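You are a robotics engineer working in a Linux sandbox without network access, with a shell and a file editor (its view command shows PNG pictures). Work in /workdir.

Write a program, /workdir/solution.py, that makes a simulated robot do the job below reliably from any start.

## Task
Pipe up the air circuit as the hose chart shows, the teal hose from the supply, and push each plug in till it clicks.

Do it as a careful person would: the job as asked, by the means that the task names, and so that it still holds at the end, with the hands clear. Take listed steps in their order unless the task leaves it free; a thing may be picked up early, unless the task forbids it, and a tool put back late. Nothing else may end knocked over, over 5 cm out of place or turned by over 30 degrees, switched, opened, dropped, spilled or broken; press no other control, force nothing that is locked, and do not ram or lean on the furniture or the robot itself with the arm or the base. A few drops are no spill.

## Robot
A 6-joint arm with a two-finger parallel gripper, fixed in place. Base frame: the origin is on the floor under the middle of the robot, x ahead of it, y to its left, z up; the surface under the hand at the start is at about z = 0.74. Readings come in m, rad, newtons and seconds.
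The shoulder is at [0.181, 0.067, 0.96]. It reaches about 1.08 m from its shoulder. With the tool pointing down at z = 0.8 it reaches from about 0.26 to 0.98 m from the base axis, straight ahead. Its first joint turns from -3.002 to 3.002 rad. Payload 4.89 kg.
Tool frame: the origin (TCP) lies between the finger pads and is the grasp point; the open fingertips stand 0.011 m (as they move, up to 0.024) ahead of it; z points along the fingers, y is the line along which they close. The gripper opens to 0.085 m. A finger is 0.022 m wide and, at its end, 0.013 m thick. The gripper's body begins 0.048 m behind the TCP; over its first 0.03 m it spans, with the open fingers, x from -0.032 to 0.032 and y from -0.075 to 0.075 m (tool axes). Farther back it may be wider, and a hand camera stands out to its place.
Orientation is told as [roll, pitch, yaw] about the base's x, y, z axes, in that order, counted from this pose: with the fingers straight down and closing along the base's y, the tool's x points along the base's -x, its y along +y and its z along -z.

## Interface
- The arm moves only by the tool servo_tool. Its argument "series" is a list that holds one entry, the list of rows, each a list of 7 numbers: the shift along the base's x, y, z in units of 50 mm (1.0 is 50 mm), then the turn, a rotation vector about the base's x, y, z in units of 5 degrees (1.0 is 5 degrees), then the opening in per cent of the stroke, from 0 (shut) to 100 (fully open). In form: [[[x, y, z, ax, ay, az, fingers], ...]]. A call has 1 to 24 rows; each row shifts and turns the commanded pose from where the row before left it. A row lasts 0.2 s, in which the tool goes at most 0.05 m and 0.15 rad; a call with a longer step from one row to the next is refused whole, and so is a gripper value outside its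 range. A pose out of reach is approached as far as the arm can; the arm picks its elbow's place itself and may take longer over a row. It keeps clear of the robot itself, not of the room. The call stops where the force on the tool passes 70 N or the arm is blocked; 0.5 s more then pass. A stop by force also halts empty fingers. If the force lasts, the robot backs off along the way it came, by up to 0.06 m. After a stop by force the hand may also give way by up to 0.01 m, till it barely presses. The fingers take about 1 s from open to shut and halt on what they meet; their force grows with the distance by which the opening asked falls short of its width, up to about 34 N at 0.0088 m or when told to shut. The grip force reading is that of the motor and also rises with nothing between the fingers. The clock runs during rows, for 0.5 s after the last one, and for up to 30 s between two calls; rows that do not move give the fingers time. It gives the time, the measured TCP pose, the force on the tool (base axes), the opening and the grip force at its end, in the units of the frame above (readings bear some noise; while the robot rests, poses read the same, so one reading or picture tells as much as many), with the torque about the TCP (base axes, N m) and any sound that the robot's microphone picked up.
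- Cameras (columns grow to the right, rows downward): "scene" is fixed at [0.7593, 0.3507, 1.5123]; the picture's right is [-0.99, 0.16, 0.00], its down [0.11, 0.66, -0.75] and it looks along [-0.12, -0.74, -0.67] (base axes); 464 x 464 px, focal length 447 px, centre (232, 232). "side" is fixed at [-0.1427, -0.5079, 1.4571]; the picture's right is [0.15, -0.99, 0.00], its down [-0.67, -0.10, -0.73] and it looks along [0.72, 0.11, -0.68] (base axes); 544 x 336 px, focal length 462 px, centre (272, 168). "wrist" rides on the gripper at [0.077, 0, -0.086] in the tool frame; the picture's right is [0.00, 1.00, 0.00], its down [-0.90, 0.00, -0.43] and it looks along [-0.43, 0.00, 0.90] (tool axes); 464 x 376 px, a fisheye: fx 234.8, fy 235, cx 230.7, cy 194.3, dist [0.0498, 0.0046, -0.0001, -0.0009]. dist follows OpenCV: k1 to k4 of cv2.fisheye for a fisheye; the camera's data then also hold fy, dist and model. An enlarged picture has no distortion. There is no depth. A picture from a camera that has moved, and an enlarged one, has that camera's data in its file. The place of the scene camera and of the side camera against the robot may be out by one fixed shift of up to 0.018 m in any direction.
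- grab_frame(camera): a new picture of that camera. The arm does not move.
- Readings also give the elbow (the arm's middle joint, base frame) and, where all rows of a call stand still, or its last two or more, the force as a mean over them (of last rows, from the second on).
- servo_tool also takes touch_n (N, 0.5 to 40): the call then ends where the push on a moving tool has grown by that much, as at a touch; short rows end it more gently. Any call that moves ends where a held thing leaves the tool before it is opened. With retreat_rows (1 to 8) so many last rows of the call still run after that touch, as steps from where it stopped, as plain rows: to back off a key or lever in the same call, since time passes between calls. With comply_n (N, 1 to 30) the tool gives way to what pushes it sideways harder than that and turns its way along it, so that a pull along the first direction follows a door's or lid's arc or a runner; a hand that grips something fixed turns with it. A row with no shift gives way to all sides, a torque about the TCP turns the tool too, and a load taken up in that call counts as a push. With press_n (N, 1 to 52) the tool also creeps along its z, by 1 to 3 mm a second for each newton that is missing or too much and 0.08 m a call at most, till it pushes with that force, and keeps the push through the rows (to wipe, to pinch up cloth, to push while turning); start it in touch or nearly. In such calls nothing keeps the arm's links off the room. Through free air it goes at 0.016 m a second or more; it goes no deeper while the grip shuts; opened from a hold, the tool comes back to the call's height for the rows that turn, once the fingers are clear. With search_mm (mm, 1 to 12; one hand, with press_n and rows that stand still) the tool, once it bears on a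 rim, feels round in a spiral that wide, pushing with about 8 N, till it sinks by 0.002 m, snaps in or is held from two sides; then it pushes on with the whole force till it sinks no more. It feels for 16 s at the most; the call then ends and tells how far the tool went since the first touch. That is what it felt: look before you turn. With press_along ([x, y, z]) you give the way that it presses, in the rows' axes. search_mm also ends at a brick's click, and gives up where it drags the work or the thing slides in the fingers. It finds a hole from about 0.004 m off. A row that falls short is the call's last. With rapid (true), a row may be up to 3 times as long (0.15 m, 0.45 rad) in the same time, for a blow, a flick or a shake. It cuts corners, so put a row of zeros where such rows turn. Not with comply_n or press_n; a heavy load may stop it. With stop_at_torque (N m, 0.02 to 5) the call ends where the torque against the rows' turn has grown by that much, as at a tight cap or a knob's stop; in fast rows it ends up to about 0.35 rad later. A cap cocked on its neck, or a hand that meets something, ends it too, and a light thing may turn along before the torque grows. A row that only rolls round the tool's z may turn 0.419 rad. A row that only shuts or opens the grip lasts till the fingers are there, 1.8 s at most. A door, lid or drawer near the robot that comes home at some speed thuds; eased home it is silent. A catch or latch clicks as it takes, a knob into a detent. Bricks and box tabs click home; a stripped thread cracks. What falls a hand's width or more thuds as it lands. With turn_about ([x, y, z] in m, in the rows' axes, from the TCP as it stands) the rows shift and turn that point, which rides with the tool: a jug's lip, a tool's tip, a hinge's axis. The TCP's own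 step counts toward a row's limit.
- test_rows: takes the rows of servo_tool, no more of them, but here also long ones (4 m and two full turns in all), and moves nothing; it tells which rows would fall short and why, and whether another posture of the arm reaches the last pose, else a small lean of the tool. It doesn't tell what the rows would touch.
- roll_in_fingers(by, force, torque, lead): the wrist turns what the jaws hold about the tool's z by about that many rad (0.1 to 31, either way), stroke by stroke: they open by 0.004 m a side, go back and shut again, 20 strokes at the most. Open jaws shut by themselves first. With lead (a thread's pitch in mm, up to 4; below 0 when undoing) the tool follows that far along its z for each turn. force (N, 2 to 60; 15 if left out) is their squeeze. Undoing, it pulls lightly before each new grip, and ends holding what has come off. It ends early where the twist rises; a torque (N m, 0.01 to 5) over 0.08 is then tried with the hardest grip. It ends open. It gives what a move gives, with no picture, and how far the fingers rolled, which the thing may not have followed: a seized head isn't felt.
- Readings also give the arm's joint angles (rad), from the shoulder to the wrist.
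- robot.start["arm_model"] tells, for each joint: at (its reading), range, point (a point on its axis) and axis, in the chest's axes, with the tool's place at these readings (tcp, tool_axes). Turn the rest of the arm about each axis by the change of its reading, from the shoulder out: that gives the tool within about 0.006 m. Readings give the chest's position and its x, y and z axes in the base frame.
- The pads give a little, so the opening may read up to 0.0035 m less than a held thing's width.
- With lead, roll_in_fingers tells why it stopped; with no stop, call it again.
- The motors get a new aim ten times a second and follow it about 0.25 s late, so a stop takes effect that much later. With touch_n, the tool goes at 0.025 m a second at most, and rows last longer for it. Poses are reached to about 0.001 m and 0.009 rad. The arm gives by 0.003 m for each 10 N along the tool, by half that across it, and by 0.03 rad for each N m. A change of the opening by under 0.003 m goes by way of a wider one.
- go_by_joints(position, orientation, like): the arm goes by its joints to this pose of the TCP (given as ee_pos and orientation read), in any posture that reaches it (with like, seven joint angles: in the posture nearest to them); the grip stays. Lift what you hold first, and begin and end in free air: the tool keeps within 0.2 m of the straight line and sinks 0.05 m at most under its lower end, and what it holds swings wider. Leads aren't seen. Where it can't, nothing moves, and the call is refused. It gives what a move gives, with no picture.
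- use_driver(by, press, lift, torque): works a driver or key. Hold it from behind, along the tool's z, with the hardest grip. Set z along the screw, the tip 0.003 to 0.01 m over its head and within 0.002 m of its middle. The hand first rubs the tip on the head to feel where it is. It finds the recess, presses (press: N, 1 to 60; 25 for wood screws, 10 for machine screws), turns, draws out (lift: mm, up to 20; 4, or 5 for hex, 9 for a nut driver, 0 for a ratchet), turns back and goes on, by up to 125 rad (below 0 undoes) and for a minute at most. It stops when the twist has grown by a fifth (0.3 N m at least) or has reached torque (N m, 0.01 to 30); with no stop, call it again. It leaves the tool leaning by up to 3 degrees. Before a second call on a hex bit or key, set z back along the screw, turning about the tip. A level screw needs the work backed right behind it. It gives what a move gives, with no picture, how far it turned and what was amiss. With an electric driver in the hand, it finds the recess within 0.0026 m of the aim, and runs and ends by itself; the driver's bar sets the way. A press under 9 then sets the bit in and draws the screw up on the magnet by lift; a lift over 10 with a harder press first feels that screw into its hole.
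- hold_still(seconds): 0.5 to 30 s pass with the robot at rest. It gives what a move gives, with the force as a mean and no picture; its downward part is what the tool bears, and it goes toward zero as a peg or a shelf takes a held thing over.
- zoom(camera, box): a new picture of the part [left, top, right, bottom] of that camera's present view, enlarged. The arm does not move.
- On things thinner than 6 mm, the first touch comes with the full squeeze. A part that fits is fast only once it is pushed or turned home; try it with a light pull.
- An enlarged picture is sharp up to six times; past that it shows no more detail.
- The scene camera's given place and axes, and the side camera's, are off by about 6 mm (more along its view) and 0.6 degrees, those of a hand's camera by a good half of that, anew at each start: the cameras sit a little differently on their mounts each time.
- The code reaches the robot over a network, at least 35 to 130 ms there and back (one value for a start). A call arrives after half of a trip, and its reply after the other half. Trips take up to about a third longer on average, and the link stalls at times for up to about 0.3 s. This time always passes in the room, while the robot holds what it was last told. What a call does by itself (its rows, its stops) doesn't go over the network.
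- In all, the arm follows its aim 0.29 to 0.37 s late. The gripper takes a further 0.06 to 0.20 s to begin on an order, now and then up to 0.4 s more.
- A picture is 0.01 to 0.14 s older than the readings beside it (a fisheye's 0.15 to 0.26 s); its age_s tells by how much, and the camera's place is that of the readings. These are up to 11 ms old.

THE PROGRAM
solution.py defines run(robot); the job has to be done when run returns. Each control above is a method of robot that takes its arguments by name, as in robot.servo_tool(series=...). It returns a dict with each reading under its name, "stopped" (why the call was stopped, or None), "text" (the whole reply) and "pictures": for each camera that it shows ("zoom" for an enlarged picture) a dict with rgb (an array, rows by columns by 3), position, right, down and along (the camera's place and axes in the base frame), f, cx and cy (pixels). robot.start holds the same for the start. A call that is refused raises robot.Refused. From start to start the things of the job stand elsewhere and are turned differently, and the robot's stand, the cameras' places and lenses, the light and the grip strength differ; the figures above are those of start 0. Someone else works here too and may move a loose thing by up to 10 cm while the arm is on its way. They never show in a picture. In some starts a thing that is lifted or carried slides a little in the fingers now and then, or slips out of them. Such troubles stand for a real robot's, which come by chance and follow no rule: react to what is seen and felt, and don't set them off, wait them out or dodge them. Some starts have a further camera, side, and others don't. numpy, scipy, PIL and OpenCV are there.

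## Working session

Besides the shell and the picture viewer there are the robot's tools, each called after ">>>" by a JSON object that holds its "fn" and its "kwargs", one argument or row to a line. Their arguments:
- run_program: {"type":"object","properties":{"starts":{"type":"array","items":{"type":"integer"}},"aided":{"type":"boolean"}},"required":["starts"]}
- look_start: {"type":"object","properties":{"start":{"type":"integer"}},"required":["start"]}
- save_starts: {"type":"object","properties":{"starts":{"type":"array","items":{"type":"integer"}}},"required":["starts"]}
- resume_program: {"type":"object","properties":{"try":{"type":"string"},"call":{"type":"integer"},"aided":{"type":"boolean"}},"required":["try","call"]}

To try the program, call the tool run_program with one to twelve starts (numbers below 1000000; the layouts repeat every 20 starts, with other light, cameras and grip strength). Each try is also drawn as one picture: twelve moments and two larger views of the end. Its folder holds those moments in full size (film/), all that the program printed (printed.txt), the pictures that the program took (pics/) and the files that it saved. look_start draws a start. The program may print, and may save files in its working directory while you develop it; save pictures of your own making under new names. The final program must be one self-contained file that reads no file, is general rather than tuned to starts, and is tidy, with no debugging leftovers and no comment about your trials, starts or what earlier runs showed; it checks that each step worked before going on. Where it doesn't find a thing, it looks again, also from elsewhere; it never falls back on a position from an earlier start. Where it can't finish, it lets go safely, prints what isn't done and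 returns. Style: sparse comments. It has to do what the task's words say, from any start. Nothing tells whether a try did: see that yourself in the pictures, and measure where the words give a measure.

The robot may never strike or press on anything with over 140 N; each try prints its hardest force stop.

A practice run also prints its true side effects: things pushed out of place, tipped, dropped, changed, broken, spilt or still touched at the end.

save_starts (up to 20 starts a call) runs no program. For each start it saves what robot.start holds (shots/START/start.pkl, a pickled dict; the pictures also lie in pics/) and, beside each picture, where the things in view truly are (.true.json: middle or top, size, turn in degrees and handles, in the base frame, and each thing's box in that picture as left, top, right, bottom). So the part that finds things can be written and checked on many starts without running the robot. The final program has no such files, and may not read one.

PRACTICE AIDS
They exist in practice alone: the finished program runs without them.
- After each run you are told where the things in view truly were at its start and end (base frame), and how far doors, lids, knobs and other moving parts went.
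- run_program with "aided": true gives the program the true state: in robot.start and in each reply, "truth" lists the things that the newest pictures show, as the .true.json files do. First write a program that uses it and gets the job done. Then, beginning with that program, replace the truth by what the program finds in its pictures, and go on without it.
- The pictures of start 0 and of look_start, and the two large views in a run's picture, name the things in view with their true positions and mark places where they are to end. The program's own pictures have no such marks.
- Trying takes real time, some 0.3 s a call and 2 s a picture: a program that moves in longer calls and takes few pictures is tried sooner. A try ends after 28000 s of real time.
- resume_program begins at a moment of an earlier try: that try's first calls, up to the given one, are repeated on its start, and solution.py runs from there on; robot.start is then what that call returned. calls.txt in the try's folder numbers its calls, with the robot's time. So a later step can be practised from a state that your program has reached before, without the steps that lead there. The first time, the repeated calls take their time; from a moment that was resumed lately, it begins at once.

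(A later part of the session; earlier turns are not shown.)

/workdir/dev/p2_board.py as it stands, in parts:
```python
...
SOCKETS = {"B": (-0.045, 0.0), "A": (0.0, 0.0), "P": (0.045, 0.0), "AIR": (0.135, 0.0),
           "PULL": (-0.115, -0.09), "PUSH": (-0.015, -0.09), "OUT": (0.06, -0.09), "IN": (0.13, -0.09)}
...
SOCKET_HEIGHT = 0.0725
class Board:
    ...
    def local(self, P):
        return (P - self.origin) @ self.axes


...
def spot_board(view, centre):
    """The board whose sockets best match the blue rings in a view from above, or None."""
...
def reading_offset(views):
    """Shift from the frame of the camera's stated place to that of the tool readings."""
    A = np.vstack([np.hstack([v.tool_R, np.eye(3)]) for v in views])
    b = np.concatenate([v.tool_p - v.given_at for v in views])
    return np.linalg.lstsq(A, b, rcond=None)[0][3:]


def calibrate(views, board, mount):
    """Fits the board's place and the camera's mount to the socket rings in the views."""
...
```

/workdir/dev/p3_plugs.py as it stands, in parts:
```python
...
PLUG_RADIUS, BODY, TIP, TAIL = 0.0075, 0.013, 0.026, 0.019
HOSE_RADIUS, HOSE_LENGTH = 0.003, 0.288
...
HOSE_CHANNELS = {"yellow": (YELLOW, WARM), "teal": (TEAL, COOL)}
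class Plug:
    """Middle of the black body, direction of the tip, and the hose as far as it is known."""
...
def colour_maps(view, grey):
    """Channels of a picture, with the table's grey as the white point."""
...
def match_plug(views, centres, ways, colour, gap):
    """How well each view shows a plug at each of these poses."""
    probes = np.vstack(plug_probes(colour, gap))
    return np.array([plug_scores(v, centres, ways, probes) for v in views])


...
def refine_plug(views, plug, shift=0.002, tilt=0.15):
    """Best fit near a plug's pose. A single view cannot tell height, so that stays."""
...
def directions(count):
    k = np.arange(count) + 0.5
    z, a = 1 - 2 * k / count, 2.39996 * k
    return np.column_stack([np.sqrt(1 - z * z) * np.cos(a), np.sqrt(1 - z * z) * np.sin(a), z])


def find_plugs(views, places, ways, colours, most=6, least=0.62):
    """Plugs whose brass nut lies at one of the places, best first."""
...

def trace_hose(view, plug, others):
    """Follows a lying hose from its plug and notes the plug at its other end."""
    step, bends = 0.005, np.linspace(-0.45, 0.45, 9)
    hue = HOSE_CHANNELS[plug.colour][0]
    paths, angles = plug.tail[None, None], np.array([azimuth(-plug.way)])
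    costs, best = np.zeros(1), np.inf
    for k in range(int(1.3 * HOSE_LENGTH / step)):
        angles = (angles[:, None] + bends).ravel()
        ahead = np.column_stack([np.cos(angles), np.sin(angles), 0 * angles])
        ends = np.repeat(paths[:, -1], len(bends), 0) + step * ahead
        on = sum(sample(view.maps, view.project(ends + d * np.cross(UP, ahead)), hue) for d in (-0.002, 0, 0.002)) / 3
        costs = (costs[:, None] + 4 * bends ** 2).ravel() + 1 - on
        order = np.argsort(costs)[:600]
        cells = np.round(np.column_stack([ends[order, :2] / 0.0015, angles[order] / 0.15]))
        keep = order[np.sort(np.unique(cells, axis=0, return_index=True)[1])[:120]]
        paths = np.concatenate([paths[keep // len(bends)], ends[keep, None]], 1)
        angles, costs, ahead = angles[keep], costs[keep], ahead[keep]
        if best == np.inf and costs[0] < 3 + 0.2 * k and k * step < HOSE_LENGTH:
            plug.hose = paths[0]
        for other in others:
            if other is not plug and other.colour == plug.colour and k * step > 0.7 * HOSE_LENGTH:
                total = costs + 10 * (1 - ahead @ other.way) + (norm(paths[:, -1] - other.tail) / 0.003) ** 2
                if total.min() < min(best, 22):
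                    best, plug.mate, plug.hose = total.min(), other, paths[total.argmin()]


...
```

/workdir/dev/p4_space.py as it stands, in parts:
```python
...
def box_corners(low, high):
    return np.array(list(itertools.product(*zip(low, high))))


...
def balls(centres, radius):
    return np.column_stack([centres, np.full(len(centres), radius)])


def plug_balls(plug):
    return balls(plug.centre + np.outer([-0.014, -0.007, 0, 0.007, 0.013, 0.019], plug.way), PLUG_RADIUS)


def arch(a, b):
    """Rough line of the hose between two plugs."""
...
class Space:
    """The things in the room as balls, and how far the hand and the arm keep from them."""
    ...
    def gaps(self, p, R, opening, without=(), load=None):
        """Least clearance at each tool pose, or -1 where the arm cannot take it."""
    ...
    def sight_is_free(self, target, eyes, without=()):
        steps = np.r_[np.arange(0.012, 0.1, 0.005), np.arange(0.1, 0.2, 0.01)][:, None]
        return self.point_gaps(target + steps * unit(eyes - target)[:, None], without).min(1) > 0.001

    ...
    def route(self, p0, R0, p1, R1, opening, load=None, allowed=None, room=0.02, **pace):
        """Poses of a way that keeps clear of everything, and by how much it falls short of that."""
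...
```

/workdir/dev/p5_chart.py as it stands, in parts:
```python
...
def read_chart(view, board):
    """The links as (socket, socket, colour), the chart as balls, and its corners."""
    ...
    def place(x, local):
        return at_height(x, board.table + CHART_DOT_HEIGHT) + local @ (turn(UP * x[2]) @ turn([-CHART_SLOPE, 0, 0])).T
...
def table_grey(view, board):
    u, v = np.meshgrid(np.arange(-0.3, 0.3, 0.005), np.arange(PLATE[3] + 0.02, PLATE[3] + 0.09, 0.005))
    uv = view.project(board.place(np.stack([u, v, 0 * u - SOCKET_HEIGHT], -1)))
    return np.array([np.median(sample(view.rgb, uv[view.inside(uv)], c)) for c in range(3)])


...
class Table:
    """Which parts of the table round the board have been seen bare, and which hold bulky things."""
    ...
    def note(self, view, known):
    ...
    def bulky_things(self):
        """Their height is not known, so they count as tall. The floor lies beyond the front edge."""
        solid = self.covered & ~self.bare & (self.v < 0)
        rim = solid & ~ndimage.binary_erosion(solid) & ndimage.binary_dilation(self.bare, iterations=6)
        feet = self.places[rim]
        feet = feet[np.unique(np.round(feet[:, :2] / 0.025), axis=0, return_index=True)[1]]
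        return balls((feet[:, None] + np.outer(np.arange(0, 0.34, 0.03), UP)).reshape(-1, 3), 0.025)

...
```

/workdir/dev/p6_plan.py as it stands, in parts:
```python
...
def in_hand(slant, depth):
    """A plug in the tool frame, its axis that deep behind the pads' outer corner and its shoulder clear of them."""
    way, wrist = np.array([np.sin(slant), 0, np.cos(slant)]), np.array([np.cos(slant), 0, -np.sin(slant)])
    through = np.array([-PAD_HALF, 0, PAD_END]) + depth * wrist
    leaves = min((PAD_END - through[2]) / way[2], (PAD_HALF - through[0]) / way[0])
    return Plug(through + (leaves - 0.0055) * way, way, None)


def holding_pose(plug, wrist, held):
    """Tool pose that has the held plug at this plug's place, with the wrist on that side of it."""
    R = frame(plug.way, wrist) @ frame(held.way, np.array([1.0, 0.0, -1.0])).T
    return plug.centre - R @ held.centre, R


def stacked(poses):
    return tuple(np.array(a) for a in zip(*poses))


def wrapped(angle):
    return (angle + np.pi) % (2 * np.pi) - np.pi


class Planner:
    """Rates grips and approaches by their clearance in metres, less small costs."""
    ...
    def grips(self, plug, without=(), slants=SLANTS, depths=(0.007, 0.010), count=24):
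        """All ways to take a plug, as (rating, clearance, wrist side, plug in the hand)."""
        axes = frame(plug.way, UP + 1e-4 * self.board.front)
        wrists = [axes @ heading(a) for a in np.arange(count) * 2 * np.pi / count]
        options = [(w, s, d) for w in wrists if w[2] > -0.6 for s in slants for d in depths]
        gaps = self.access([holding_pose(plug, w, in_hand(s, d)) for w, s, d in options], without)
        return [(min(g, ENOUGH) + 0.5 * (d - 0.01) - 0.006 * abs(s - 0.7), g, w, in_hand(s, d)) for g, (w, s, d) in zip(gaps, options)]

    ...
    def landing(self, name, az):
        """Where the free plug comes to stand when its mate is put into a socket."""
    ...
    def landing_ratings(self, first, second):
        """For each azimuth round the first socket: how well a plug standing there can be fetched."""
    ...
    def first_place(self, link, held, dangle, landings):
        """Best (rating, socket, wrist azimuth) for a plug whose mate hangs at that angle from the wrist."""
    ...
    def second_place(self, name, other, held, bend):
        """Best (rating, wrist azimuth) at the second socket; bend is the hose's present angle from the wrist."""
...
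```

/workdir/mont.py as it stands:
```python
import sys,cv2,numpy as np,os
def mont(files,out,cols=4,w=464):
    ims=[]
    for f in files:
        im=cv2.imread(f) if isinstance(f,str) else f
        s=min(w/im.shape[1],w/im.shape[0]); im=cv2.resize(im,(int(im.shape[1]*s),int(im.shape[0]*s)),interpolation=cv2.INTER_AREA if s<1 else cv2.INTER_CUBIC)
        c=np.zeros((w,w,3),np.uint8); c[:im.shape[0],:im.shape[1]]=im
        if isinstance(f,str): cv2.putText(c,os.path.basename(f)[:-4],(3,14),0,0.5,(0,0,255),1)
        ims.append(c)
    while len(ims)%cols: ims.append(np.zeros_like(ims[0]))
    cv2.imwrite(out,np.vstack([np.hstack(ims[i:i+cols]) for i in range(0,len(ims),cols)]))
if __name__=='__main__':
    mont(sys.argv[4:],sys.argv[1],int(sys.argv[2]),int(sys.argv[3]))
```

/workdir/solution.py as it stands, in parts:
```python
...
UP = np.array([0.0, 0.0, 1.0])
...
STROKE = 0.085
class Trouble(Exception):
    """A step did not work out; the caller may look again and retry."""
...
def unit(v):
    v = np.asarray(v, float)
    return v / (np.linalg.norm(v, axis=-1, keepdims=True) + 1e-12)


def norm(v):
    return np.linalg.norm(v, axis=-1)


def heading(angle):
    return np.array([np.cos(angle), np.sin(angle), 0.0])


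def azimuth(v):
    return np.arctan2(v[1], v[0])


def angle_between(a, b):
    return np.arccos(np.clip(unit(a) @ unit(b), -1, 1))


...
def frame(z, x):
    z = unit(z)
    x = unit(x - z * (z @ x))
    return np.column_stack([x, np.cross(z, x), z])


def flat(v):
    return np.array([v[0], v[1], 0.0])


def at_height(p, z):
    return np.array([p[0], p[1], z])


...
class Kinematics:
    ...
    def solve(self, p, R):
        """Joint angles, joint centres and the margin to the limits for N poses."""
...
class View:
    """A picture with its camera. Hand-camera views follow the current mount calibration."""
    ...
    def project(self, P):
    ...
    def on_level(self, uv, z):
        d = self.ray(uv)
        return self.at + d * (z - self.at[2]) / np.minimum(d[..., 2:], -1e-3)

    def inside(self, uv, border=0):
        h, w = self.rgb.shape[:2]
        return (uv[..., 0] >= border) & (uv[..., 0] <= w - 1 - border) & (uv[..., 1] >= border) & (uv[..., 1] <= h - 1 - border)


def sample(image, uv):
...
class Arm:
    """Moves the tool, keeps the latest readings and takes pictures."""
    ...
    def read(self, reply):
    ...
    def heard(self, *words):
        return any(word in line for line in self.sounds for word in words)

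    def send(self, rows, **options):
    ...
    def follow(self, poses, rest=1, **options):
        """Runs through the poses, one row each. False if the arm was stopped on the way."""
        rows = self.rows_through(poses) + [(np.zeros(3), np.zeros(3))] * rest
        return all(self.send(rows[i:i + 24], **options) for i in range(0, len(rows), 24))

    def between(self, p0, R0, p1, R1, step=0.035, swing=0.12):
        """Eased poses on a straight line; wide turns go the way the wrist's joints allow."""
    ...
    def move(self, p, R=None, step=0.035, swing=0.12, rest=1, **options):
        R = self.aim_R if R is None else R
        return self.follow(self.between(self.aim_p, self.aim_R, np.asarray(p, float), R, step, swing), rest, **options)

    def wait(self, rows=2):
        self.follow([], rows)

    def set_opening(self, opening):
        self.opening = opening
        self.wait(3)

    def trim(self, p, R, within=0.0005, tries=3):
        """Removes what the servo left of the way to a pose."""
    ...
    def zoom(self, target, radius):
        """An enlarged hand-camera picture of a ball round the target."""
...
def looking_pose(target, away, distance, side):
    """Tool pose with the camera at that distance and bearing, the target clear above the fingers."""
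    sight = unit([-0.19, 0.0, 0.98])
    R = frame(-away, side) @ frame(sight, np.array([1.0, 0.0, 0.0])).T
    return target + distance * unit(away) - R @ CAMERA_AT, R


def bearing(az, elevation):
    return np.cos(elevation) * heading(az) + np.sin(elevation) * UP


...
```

```bash
cd /workdir && cat > dev/p7_job.py <<'EOF'


# ---------------------------------------------------------------- the job

ZONES = [(-0.36, -0.03), (0.36, -0.03), (0.0, 0.02)]


class Job:
    def __init__(self, robot):
        self.arm = Arm(robot)
        self.scene = View(robot.start["pictures"]["scene"])
        self.space = self.grey = self.held = None
        self.links, self.seated, self.loose, self.landings = [], {}, [], {}
        self.expected = None

    # moving and looking

    def travel(self, p, R, load=None, allowed=None, room=0.02, **pace):
        arm = self.arm
        poses, short = self.space.route(arm.aim_p, arm.aim_R, p, R, SHUT if self.held else arm.opening, load, allowed, room, **pace)
        if short > 0.012:
            raise Trouble("no free way for the hand")
        if not arm.follow(poses, **({"touch_n": 10} if short > 0.006 else {})):
            raise Trouble("the arm was stopped on its way")

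    def picture(self, target, radius):
        view = self.arm.zoom(target, radius)
        if self.grey is not None:
            view.maps = colour_maps(view, self.grey)
        return view

    def look(self, target, radius, distance, aways, costs, side=None):
        """A picture from the cheapest of these directions that the hand can take safely."""
        arm = self.arm
        options = [(looking_pose(target, away, distance, heading(a)), cost) for away, cost in zip(aways, costs) for a in AZIMUTHS[::3]]
        p, R = stacked([pose for pose, _ in options])
        q = arm.kin.solve(np.vstack([arm.p, p]), np.vstack([[arm.R], R]))[0]
        cost = np.array([c for _, c in options]) + 0.15 * norm(q[1:] - q[0]) + 0.6 * np.maximum(R[:, 2, 0], 0)
        if side is not None:
            cost -= 0.5 * R[:, :, 0] @ side
        cost += 9 * (arm.kin.solve(p, R)[2] < 0.15)
        for batch in np.array_split(np.argsort(cost), len(cost) // 40 + 1):
            fine = batch[self.space.gaps(p[batch], R[batch], STROKE) > 0.025]
            if len(fine):
                self.travel(p[fine[0]], R[fine[0]])
                arm.set_opening(STROKE)
                return self.picture(target, radius)
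        raise Trouble("no place to look from")

    def look_from(self, target, radius, distance, away, side=None):
        aways = [away] + [a for a in directions(200) if a @ away > 0.8]
        return self.look(target, radius, distance, aways, [4 * angle_between(a, away) for a in aways], side)

    def look_across(self, plug, target, radius, distance, earlier):
        """A side view of a plug, from well apart from the earlier views."""
        aways = np.array([a for a in directions(400) if a[2] > 0.35])
        costs = 3 * np.maximum(np.abs(aways @ plug.way) - 0.55, 0) - 0.2 * aways @ self.board.front
        for view in earlier:
            costs += 4 * np.maximum(np.abs(aways @ unit(view.at - target)) - 0.6, 0)
        for spot in (plug.centre + 0.008 * plug.way, plug.tail):
            costs += 0.7 * ~self.space.sight_is_free(spot, target + distance * aways, ("own hose",))
        return self.look(target, radius, distance, aways, costs)

    # getting to know the place

    def find_board(self):
        arm = self.arm
        aim = self.scene.on_level([self.scene.cx, self.scene.cy], 0.74 + SOCKET_HEIGHT)
        arm.move(at_height(arm.p, max(arm.p[2], 1.12)), rest=0)
        for shift in [0 * UP] + [0.22 * heading(a) for a in np.arange(0, 6, 1.05)]:
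            p, R = looking_pose(aim + shift, UP, 0.42, -flat(aim + shift))
            if arm.kin.solve(p[None], R[None])[2][0] > 0.05:
                arm.follow(arm.kin.between(arm.aim_p, arm.aim_R, p, R, True), 2)
                view = self.picture(aim + shift, 0.3)
                board = spot_board(view, aim + shift)
                if board:
                    return board, view
        raise Trouble("the board was not found")

    def settle_on(self, board):
        self.board, self.space = board, Space(self.arm.kin, board)
        self.plan = Planner(self.space)

    def survey(self):
        board, overview = self.find_board()
        self.settle_on(board)
        front = azimuth(board.front)
        views = [overview]
        for target, radius, distance, az, elevation in [((0.06, -0.04, 0), 0.11, 0.22, -0.9, 0.9), ((0.0, 0.0, 0), 0.07, 0.18, 0, 0.55),
                                                        ((-0.03, -0.04, 0), 0.11, 0.22, 0.9, 0.9), ((0, -0.28, 0.03), 0.29, 0.5, 0, 0.8)]:
            views.append(self.look_from(board.place(target), radius, distance, bearing(front + az, elevation)))
        self.arm.mount[6:] = reading_offset(views)
        board, self.arm.mount, _ = calibrate(views, board, self.arm.mount)
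        self.settle_on(board)
        self.grey = table_grey(overview, board)
        for view in views:
            view.maps = colour_maps(view, self.grey)
        self.links, self.space.things["chart"], chart = self.study_chart(views[-1])
        self.links.sort(key=lambda link: (link[2] == "teal", SOCKETS[link[0]][1] + SOCKETS[link[1]][1], -SOCKETS[link[0]][0]))
        self.table = Table(board)
        self.known = [chart, board.place(box_corners([PLATE[0] - 0.02, PLATE[2] - 0.02, -SOCKET_HEIGHT], [PLATE[1] + 0.02, PLATE[3], 0]))]
        self.table.note(overview, self.known)
        for zone in ZONES[1::-1]:
            self.table.note(self.scan(zone), self.known)
        self.space.things["bulky"] = self.table.bulky_things()

    def study_chart(self, view):
        for u in (-0.15, 0.15, None):
            try:
                return read_chart(view, self.board)
            except Trouble:
                if u is None:
                    raise
            view = self.look_from(self.board.place((u, -0.28, 0.03)), 0.3, 0.5, bearing(azimuth(self.board.front), 0.7))
            view.maps = colour_maps(view, self.grey)

    def scan(self, zone):
        """Looks down on a part of the table and renews the list of the hoses lying there."""
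        middle = self.board.place([*zone, -SOCKET_HEIGHT])
        view = self.look_from(middle, 0.29, 0.48, UP, self.board.front)
        found = lying_plugs(view, middle, 0.33, self.board.table)
        self.loose = found + [p for p in self.loose if not view.inside(view.project(p.hose), 10).all()
                              and all(norm(p.centre - q.centre) > 0.02 for q in found)]
        self.note_loose()
        return view

    def note_loose(self):
        self.space.things["loose"] = np.vstack([np.zeros((0, 4))] + [np.vstack([plug_balls(p), balls(p.hose, HOSE_RADIUS)]) for p in self.loose])

    # hand work

    def single_out(self, plug):
        """Takes a plug out of the obstacles, so that the fingers may go to it."""
        cloud = self.space.things["loose"]
        self.space.things["loose"] = cloud[norm(cloud[:, None, :3] - np.vstack([plug_balls(plug)[:, :3], plug.hose[:5]])).min(1) > 0.004]

    def take(self, plug, wrist, held, views):
        """Closes the fingers on a plug after a last look at it from close by."""
        arm = self.arm
        p, R = holding_pose(plug, wrist, held)
        arm.opening = OPEN
        self.travel(p - 0.045 * R[:, 2], R)
        arm.wait(1)
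        views = views + [self.picture(plug.centre, 0.04)]
        better = refine_plug(views, plug)
        say("take", plug, better, match_plug(views, better.centre[None], better.way[None], plug.colour, 1.5)[:, 0])
        if better.score < 0.6 or norm(better.centre - plug.centre) > 0.008:
            raise Trouble("the plug is no longer where it was")
        plug = self.resting(better)
        p, R = holding_pose(plug, wrist, held)
        arm.move(p - 0.012 * R[:, 2], R, step=0.012, rest=0)
        arm.trim(p - 0.012 * R[:, 2], R, 0.001, 1)
        arm.move(p, R, step=0.004, rest=0, touch_n=5)
        if norm(arm.p - p) > 0.004:
            self.back_off()
            raise Trouble("the fingers met something on their way to the plug")
        centre, way = (plug.centre - arm.p) @ arm.R, plug.way @ arm.R
        self.held = Plug(centre * [1, 0, 1], unit(way * [1, 0, 1]), plug.colour)
        arm.set_opening(0)
        self.check_grip()

    def resting(self, plug):
        """A plug that lies on the table gets its exact height."""
        low = self.board.table + PLUG_RADIUS
        if plug.centre[2] < low + 0.0015 and abs(plug.way[2]) < 0.1:
            return Plug(at_height(plug.centre, low), unit(flat(plug.way)), plug.colour, plug.score)
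        return plug

    def check_grip(self):
        if not 0.011 < self.arm.width < 0.018:
            raise Trouble("the fingers do not hold a plug")

    def back_off(self):
        arm = self.arm
        arm.set_opening(OPEN)
        self.held = None
        arm.move(arm.p - 0.05 * arm.R[:, 2], arm.R, step=0.015, rest=0)

    def look_in_hand(self):
        arm = self.arm
        self.check_grip()
        view = self.picture(arm.p + arm.R @ self.held.centre, 0.03)
        say("in hand", self.held)

    def push_home(self, name, az):
        arm = self.arm
        seat = self.plan.seat(name, self.held.colour)
        p, R = holding_pose(seat, heading(az), self.held)
        arm.move(p + 0.022 * UP, R, step=0.012, rest=2)
        self.look_in_hand()
        p, R = holding_pose(seat, heading(az), self.held)
        arm.trim(p + 0.017 * UP, R)
        arm.sounds.clear()
        arm.move(p + 0.006 * UP, R, step=0.002, rest=0, touch_n=6)
        say("entry", 1000 * (arm.p - p) @ frame(UP, heading(az)), arm.force, arm.stopped)
        arm.send([(np.zeros(3), np.zeros(3))] * 3, press_n=22, press_along=[0, 0, -1], search_mm=4)
        say("pushed", 1000 * (arm.p - p) @ frame(UP, heading(az)), arm.force, arm.sounds)
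        if not arm.heard("snap", "click"):
            raise Trouble("no click")
        self.seated[name] = seat
        self.back_off()

    def first_end(self, link):
        arm, plan, space = self.arm, self.plan, self.space
        landings = {a: plan.landing_ratings(a, b) for a, b in (link[:2], link[1::-1])}
        places = {(k, side): plan.first_place(link, in_hand(s, 0.007), side * np.pi / 2, landings)[0] for k, s in enumerate(SLANTS) for side in (1, -1)}
        options = []
        for plug in self.loose:
            if plug.colour == link[2]:
                self.single_out(plug)
                for k, (rating, gap, wrist, held) in enumerate(plan.grips(plug, depths=(0.007,), count=1)):
                    if gap > 0.002:
                        options.append((rating + places[k, hand_of(plug)], gap, plug, wrist, held))
                self.note_loose()
        if not options:
            raise Trouble("no %s hose can be taken" % link[2])
        _, gap, plug, wrist, held = max(options, key=lambda o: o[0])
        say("chose", plug, held, gap, hand_of(plug))
        view = self.look_across(plug, plug.centre, 0.05, 0.2, [])
        self.single_out(plug)
        self.take(plug, wrist, held, [view])
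        self.loose = [p for p in self.loose if p is not plug and p is not plug.mate]
        self.note_loose()
        arm.move(arm.p + 0.04 * UP, step=0.012, rest=0)
        high = Plug(at_height(plug.centre, self.board.origin[2] + 0.11), -UP, None)
        self.travel(*holding_pose(high, flat(plug.way), self.held), swing=0.09)
        arm.wait(3)
        self.picture(arm.p + arm.R @ (self.held.centre + 0.025 * self.held.way), 0.11)
        dangle = hand_of(plug) * np.pi / 2
        _, name, az = plan.first_place(link, self.held, dangle, landings)
        say("first", name, np.degrees(wrapped(azimuth(self.board.front) - az)))
        seat = plan.seat(name, link[2])
        p, R = holding_pose(seat, heading(az), self.held)
        mate = plan.landing(name, az + dangle)
        hanging = Plug(at_height(mate.centre, seat.centre[2] - 0.05), mate.way, None)
        load = balls((np.vstack([arch(seat, hanging)[::3], hanging.centre, hanging.tip, seat.tip]) - p) @ R, 0.008)
        self.travel(p + 0.075 * UP, R, load, step=0.028, swing=0.1)
        arm.wait(2)
        self.push_home(name, az)
        self.expected = mate
        space.things["link " + name] = plug_balls(seat)
        space.things["own hose"] = np.vstack([plug_balls(mate), balls(arch(seat, mate), HOSE_RADIUS)])

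    def second_end(self, name, other):
        arm, plan, space = self.arm, self.plan, self.space
        anchor, guess = self.seated[other], self.expected
        middle = (anchor.centre + guess.centre) / 2 + 0.045 * UP
        views = []
        for _ in range(3):
            views.append(self.look_across(guess, middle, 0.12, 0.28, views))
        t = np.arange(-0.06, 0.06, 0.002)
        places = guess.tail + np.stack(np.meshgrid(t, t, t), -1).reshape(-1, 3)
        places = places[norm(places[:, None] - np.array([s.tail for s in self.seated.values()])).min(1) > 0.014]
        found = find_plugs(views, places, directions(300), [anchor.colour], 2)
        say("found", guess, *found)
        if not found:
            raise Trouble("the free plug was not found")
        plug = found[0]
        space.things["own hose"] = balls(arch(plug, anchor)[5:], HOSE_RADIUS)
        options = []
        for rating, gap, wrist, held in sorted(plan.grips(plug), key=lambda g: -g[0])[:30]:
            bend = azimuth(anchor.centre - plug.centre) - azimuth(wrist)
            if gap > 0.001 and np.cos(bend) < 0.6:
                onward, az = plan.second_place(name, other, held, bend)
                options.append((rating + 0.7 * onward, gap, wrist, held, bend))
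        if not options:
            raise Trouble("the free plug cannot be reached")
        _, gap, wrist, held, bend = max(options, key=lambda o: o[0])
        say("regrip", gap, np.degrees(wrapped(azimuth(self.board.front) - azimuth(wrist))), held, np.degrees(wrapped(bend)))
        self.take(plug, wrist, held, views)
        del space.things["own hose"]
        onward, az = plan.second_place(name, other, self.held, bend)
        say("second", name, onward, np.degrees(wrapped(azimuth(self.board.front) - az)))
        seat = plan.seat(name, anchor.colour)
        p, R = holding_pose(seat, heading(az), self.held)
        arm.move(arm.p + (self.board.origin[2] + 0.012 - plug.tip[2]) * UP, step=0.012, rest=0)

        def slack_hose(p, R):
            to_anchor = anchor.centre - (p + R @ self.held.centre)
            return norm(to_anchor).max() < 0.19 and np.all(np.sum(unit(to_anchor * [1, 1, 0]) * -unit(R[:, :, 2] * [1, 1, 0]), 1) < 0.75)
        self.travel(p + 0.03 * UP, R, balls([self.held.centre, self.held.tip], PLUG_RADIUS), slack_hose, 0.01, step=0.015, swing=0.09)
        self.push_home(name, az)
        space.things["link " + name] = np.vstack([plug_balls(seat), balls(arch(seat, anchor), HOSE_RADIUS)])

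    def pipe_up(self):
        for link in self.links:
            self.first_end(link)
            other = link[0] if link[0] in self.seated else link[1]
            self.second_end(link[1] if other == link[0] else link[0], other)


def hand_of(plug):
    """+1 where the mate of a lying plug will hang anticlockwise of the wrist once the plug is upright."""
    steps = np.diff(plug.hose, axis=0)
    return -1 if np.cross(steps[:-1], steps[1:])[:, 2].sum() > 0 else 1


def run(robot):
    job = Job(robot)
    try:
        job.survey()
        job.pipe_up()
    except Trouble as trouble:
        print("TROUBLE", trouble)
EOF
cat > dev/dbg.py <<'EOF'

# ---------------------------------------------------------------- DEBUG
import pickle as _pk, time as _tm, sys as _sys
_LOG = []
_TRACE = []
_EXTRA = {}
def _where():
    f = _sys._getframe(); names = []
    while f:
        if isinstance(f.f_locals.get('self'), Job): names.append(f.f_code.co_name)
        f = f.f_back
    return '/'.join(n for n in names[::-1] if n not in ('pipe_up', 'picture'))
def _fmt(a):
    if isinstance(a, Plug):
        job = _EXTRA.get('job')
        if a.centre[2] > 0.5 and job is not None:
            return '<%s %s %s s%.2f>' % ((a.colour or '-')[0], np.round(job.board.local(a.centre) * 1000, 1), np.round(a.way @ job.board.axes, 2), a.score)
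        return '<held %s t%.1f s%.2f>' % (np.round(a.centre * 1000, 1), np.degrees(np.arctan2(a.way[0], a.way[2])), a.score)
    if isinstance(a, (np.ndarray, float, np.floating)): return str(np.round(a, 4 if np.abs(a).max() < 0.1 else 2))
    return str(a)[:200]
def say(*a):
    _TRACE.append('   ## ' + ' '.join(_fmt(x) for x in a))
_print = print
def print(*a):
    say('PRINT', *a); _print(*a)
class _Spy:
    def __init__(s, robot):
        s._r = robot; s.start = robot.start; s.Refused = robot.Refused; s.truth = robot.start.get('truth'); s.n = 0; s.clock = 0
    def __getattr__(s, name):
        fn = getattr(s._r, name)
        def call(**kw):
            r = fn(**kw); s.n += 1
            if r.get('truth'): s.truth = r['truth']
            if 'clock' in r:
                s.clock = r['clock']
                extra = [l[:70] for l in r['text'].split('\n') if not l.startswith(('clock','ee_pos','orientation','force:','moment','gripper_width','finger_force','joint','elbow','chest','mean force'))]
                _TRACE.append('%d t%.1f %s p%s o%s F%s w%.4f %s %s' % (s.n, r['clock'], _where(), r['ee_pos'], r['orientation'], r.get('mean force', r['force']), r['gripper_width'], {k: v for k, v in kw.items() if k != 'series'} or '', extra or ''))
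            return r
        return call
_zoom = Arm.zoom
def _z(self, target, radius):
    v = _zoom(self, target, radius)
    job = _EXTRA.get('job')
    d = dict(v.__dict__); d.update(tag=_where(), truth=self.robot.truth, target=target, mount=self.mount.copy(), call=self.robot.n,
        held=None if not job.held else (job.held.centre, job.held.way, job.held.colour), seated=list(job.seated))
    d['rgb'] = cv2.imencode('.png', v.rgb)[1]
    _TRACE.append('%d   picture %d %s' % (self.robot.n, len(_LOG), d['tag']))
    _LOG.append(d)
    return v
Arm.zoom = _z
_init = Job.__init__
def _i(self, robot):
    _EXTRA['job'] = self; _init(self, robot)
Job.__init__ = _i
_run = run
def run(robot):
    np.set_printoptions(suppress=True, linewidth=200)
    spy = _Spy(robot); t0 = _tm.time()
    try:
        _run(spy)
    finally:
        job = _EXTRA.pop('job')
        if hasattr(job, 'board'): _EXTRA.update(origin=job.board.origin, yaw=job.board.yaw, mount=job.arm.mount, grey=job.grey, things=job.space.things)
        _pk.dump(dict(views=_LOG, extra=_EXTRA), open('log.pkl', 'wb'))
        open('trace.txt', 'w').write('\n'.join(_TRACE) + '\n')
        _print('real %.0f s, cpu %.0f s, pics %d, seated %d' % (_tm.time() - t0, _tm.process_time(), len(_LOG), len(job.seated)))
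EOF
python3 - <<'EOF'
p='/workdir/dev/p3_plugs.py'; s=open(p).read()
old=s[s.index('def trace_hose'):]
new='''def trace_hose(views, plug, ends):
    """Follows a hose from its plug. Gives the line, and (cost, line) for each of the ends that it reaches."""
    step, hue = 0.005, HOSE_CHANNELS[plug.colour][0]
    if len(views) == 1:
        bends = np.column_stack([np.linspace(-0.48, 0.48, 9), np.zeros(9)])
    else:
        bends = np.array([(0, 0)] + [(r * np.cos(a + r), r * np.sin(a + r)) for r in (0.13, 0.33) for a in np.arange(6) * np.pi / 3])
    paths, ahead, costs = plug.tail[None, None], -plug.way[None], np.zeros(1)
    line, reached = plug.hose, {}
    for k in range(int(1.2 * HOSE_LENGTH / step)):
        left = unit(np.cross(UP + 1e-3 * (len(views) - 1), ahead))
        ahead = unit(ahead[:, None] + bends[:, :1] * left[:, None] + bends[:, 1:] * np.cross(ahead, left)[:, None]).reshape(-1, 3)
        heads = np.repeat(paths[:, -1], len(bends), 0) + step * ahead
        on = np.mean([sample(v.maps, v.project(heads + d * unit(np.cross(v.at - heads, ahead))), hue)
                      for v in views for d in (-0.002, 0, 0.002)], 0)
        costs = (costs[:, None] + 4 * norm(bends) ** 2).ravel() + 1 - on
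        order = np.argsort(costs)[:800]
        cells = np.round(np.column_stack([heads[order] / 0.0015, ahead[order] / 0.15]))
        keep = order[np.sort(np.unique(cells, axis=0, return_index=True)[1])[:150]]
        paths = np.concatenate([paths[keep // len(bends)], heads[keep, None]], 1)
        ahead, costs = ahead[keep], costs[keep]
        if costs[0] > 8 + 0.3 * k:
            break
        if costs[0] < 2 + 0.2 * k and k * step < HOSE_LENGTH:
            line = paths[0]
        for end in ends if k * step > 0.85 * HOSE_LENGTH else []:
            total = costs + 10 * (1 - ahead @ end.way) + (norm(paths[:, -1] - end.tail) / 0.003) ** 2
            if total.min() < reached.get(end, (24,))[0]:
                reached[end] = total.min(), paths[total.argmin()]
    return line, reached


def lying_plugs(view, centre, half, table):
    """The plugs on the table in a view from above. Only those with a hose of full length count."""
    t = np.arange(-half, half, 0.002)
    places = np.stack([*np.meshgrid(centre[0] + t, centre[1] + t), np.full((len(t), len(t)), table + PLUG_RADIUS)], -1)
    ways = np.array([heading(a) for a in np.arange(0, 2 * np.pi, 0.12)])
    plugs = find_plugs([view], places.reshape(-1, 3), ways, HOSE_CHANNELS, most=10)
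    pairs, kept = [], []
    for plug in plugs:
        plug.hose, reached = trace_hose([view], plug, [p for p in plugs if p is not plug and p.colour == plug.colour])
        pairs += [(cost - 20 * (plug.score + end.score), line, plug, end) for end, (cost, line) in reached.items()]

    def is_new(plug, line):
        return plug not in kept and all(np.mean(norm(line[:, None] - p.hose).min(1) < 0.004) < 0.4 for p in kept)
    for _, line, a, b in sorted(pairs, key=lambda pair: pair[0]):
        if is_new(a, line) and is_new(b, line):
            a.mate, b.mate, a.hose, b.hose = b, a, line, line[::-1]
            kept += [a, b]
    for plug in plugs:
        if plug.score > 0.9 and len(plug.hose) > 30 and is_new(plug, plug.hose):
            kept.append(plug)
    return kept
'''
open(p,'w').write(s.replace(old,new))
EOF
cat > build.sh <<'EOF'
#!/bin/bash
cd /workdir; cat dev/p[1-9]_*.py dev/dbg.py > solution.py; python3 -c "import ast;ast.parse(open('solution.py').read())" && wc -l solution.py
EOF
chmod +x build.sh; ./build.sh; python3 dev/t12.py | cut -c1-200
```

```text
1333 solution.py
0 3.8s y 1.25 d2.6 a-3 L285 | y 1.22 d1.9 a-3 L285 | t 1.25 d0.3 a-0 L290 | t 1.24 d0.8 a-0 L290
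0 4.1s y 1.22 d1.5 a1 L285 | y 1.25 d1.2 a0 L285 | y 1.20 d2.0 a2 L290 | y 1.25 d1.6 a1 L290
1 3.3s y 1.28 d1.5 a2 L290 | y 1.24 d2.4 a1 L290 | t 1.30 d2.4 a1 L285 | t 1.28 d2.5 a0 L285
1 3.8s y 1.35 d0.8 a-1 L290 | y 1.42 d2.9 a0 L290 | y 1.31 d2.5 a2 L290 | y 1.33 d2.6 a-0 L290
2 4.2s t 1.14 d1.1 a-1 L295 | t 1.12 d1.1 a-1 L295 | y 1.16 d0.9 a-3 L290 | y 0.91 d1.4 a2 L290
2 4.6s y 1.11 d2.7 a1 L290 | y 1.13 d2.0 a1 L290 | y 1.11 d1.0 a-2 L285 | y 1.15 d1.1 a2 L285
3 4.4s y 1.08 d2.8 a2 L290 | y 1.06 d3.8 a-2 L290 | t 0.93 d4.0 a178 L295 | t 0.96 d1.8 a-177 L295
3 3.8s y 1.14 d3.5 a-0 L285 | y 1.17 d3.1 a1 L285 | y 0.95 d3.5 a3 L285 | y 0.98 d3.5 a2 L285
4 5.4s t 1.27 d1.8 a-0 L290 | t 1.27 d2.0 a0 L290 | y 1.19 d1.1 a2 L285 | y 1.16 d1.3 a1 L285
4 4.7s y 1.35 d2.0 a2 L290 | y 1.31 d2.0 a-1 L290 | y 1.25 d2.3 a2 L290 | y 1.22 d3.1 a2 L290
5 4.1s t 1.22 d0.8 a-0 L290 | t 1.24 d0.9 a-1 L290 | y 1.15 d1.5 a0 L285 | y 1.19 d1.1 a2 L285
5 3.6s y 1.36 d1.5 a1 L290 | y 1.33 d0.6 a-2 L290 | y 1.29 d1.6 a2 L290 | y 1.28 d1.8 a2 L290
6 5.0s y 1.11 d1.3 a1 L285 | y 1.12 d0.8 a2 L285 | t 1.25 d1.7 a1 L290 | t 1.27 d1.9 a1 L290
6 4.8s y 1.25 d1.9 a2 L290 | y 1.27 d2.5 a1 L290 | y 1.27 d2.7 a-0 L285 | y 1.22 d1.9 a-2 L285
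7 4.8s y 1.09 d1.7 a-1 L285 | y 1.11 d0.9 a-1 L285 | t 1.09 d2.5 a-0 L290 | t 1.09 d2.2 a3 L290
7 5.5s y 1.19 d3.1 a4 L290 | y 1.18 d3.1 a3 L290 | y 0.83 d3.2 a2 L305 | y 1.05 d3.0 a-3 L305
8 4.0s y 1.14 d3.0 a-0 L285 | y 1.17 d3.0 a1 L285 | t 1.25 d2.2 a0 L285 | t 1.20 d2.2 a-0 L285
8 5.3s y 1.26 d1.8 a1 L290 | y 1.25 d2.2 a2 L290 | y 1.22 d1.4 a-1 L285 | y 1.20 d1.6 a-3 L285
9 4.4s y 1.18 d1.7 a-3 L290 | y 1.21 d1.4 a0 L290 | t 1.22 d2.0 a0 L285 | t 1.25 d0.9 a0 L285
9 4.6s y 1.19 d1.1 a0 L290 | y 1.19 d2.7 a-3 L290 | y 1.05 d0.3 a2 L290 | y 1.05 d0.7 a2 L290
```

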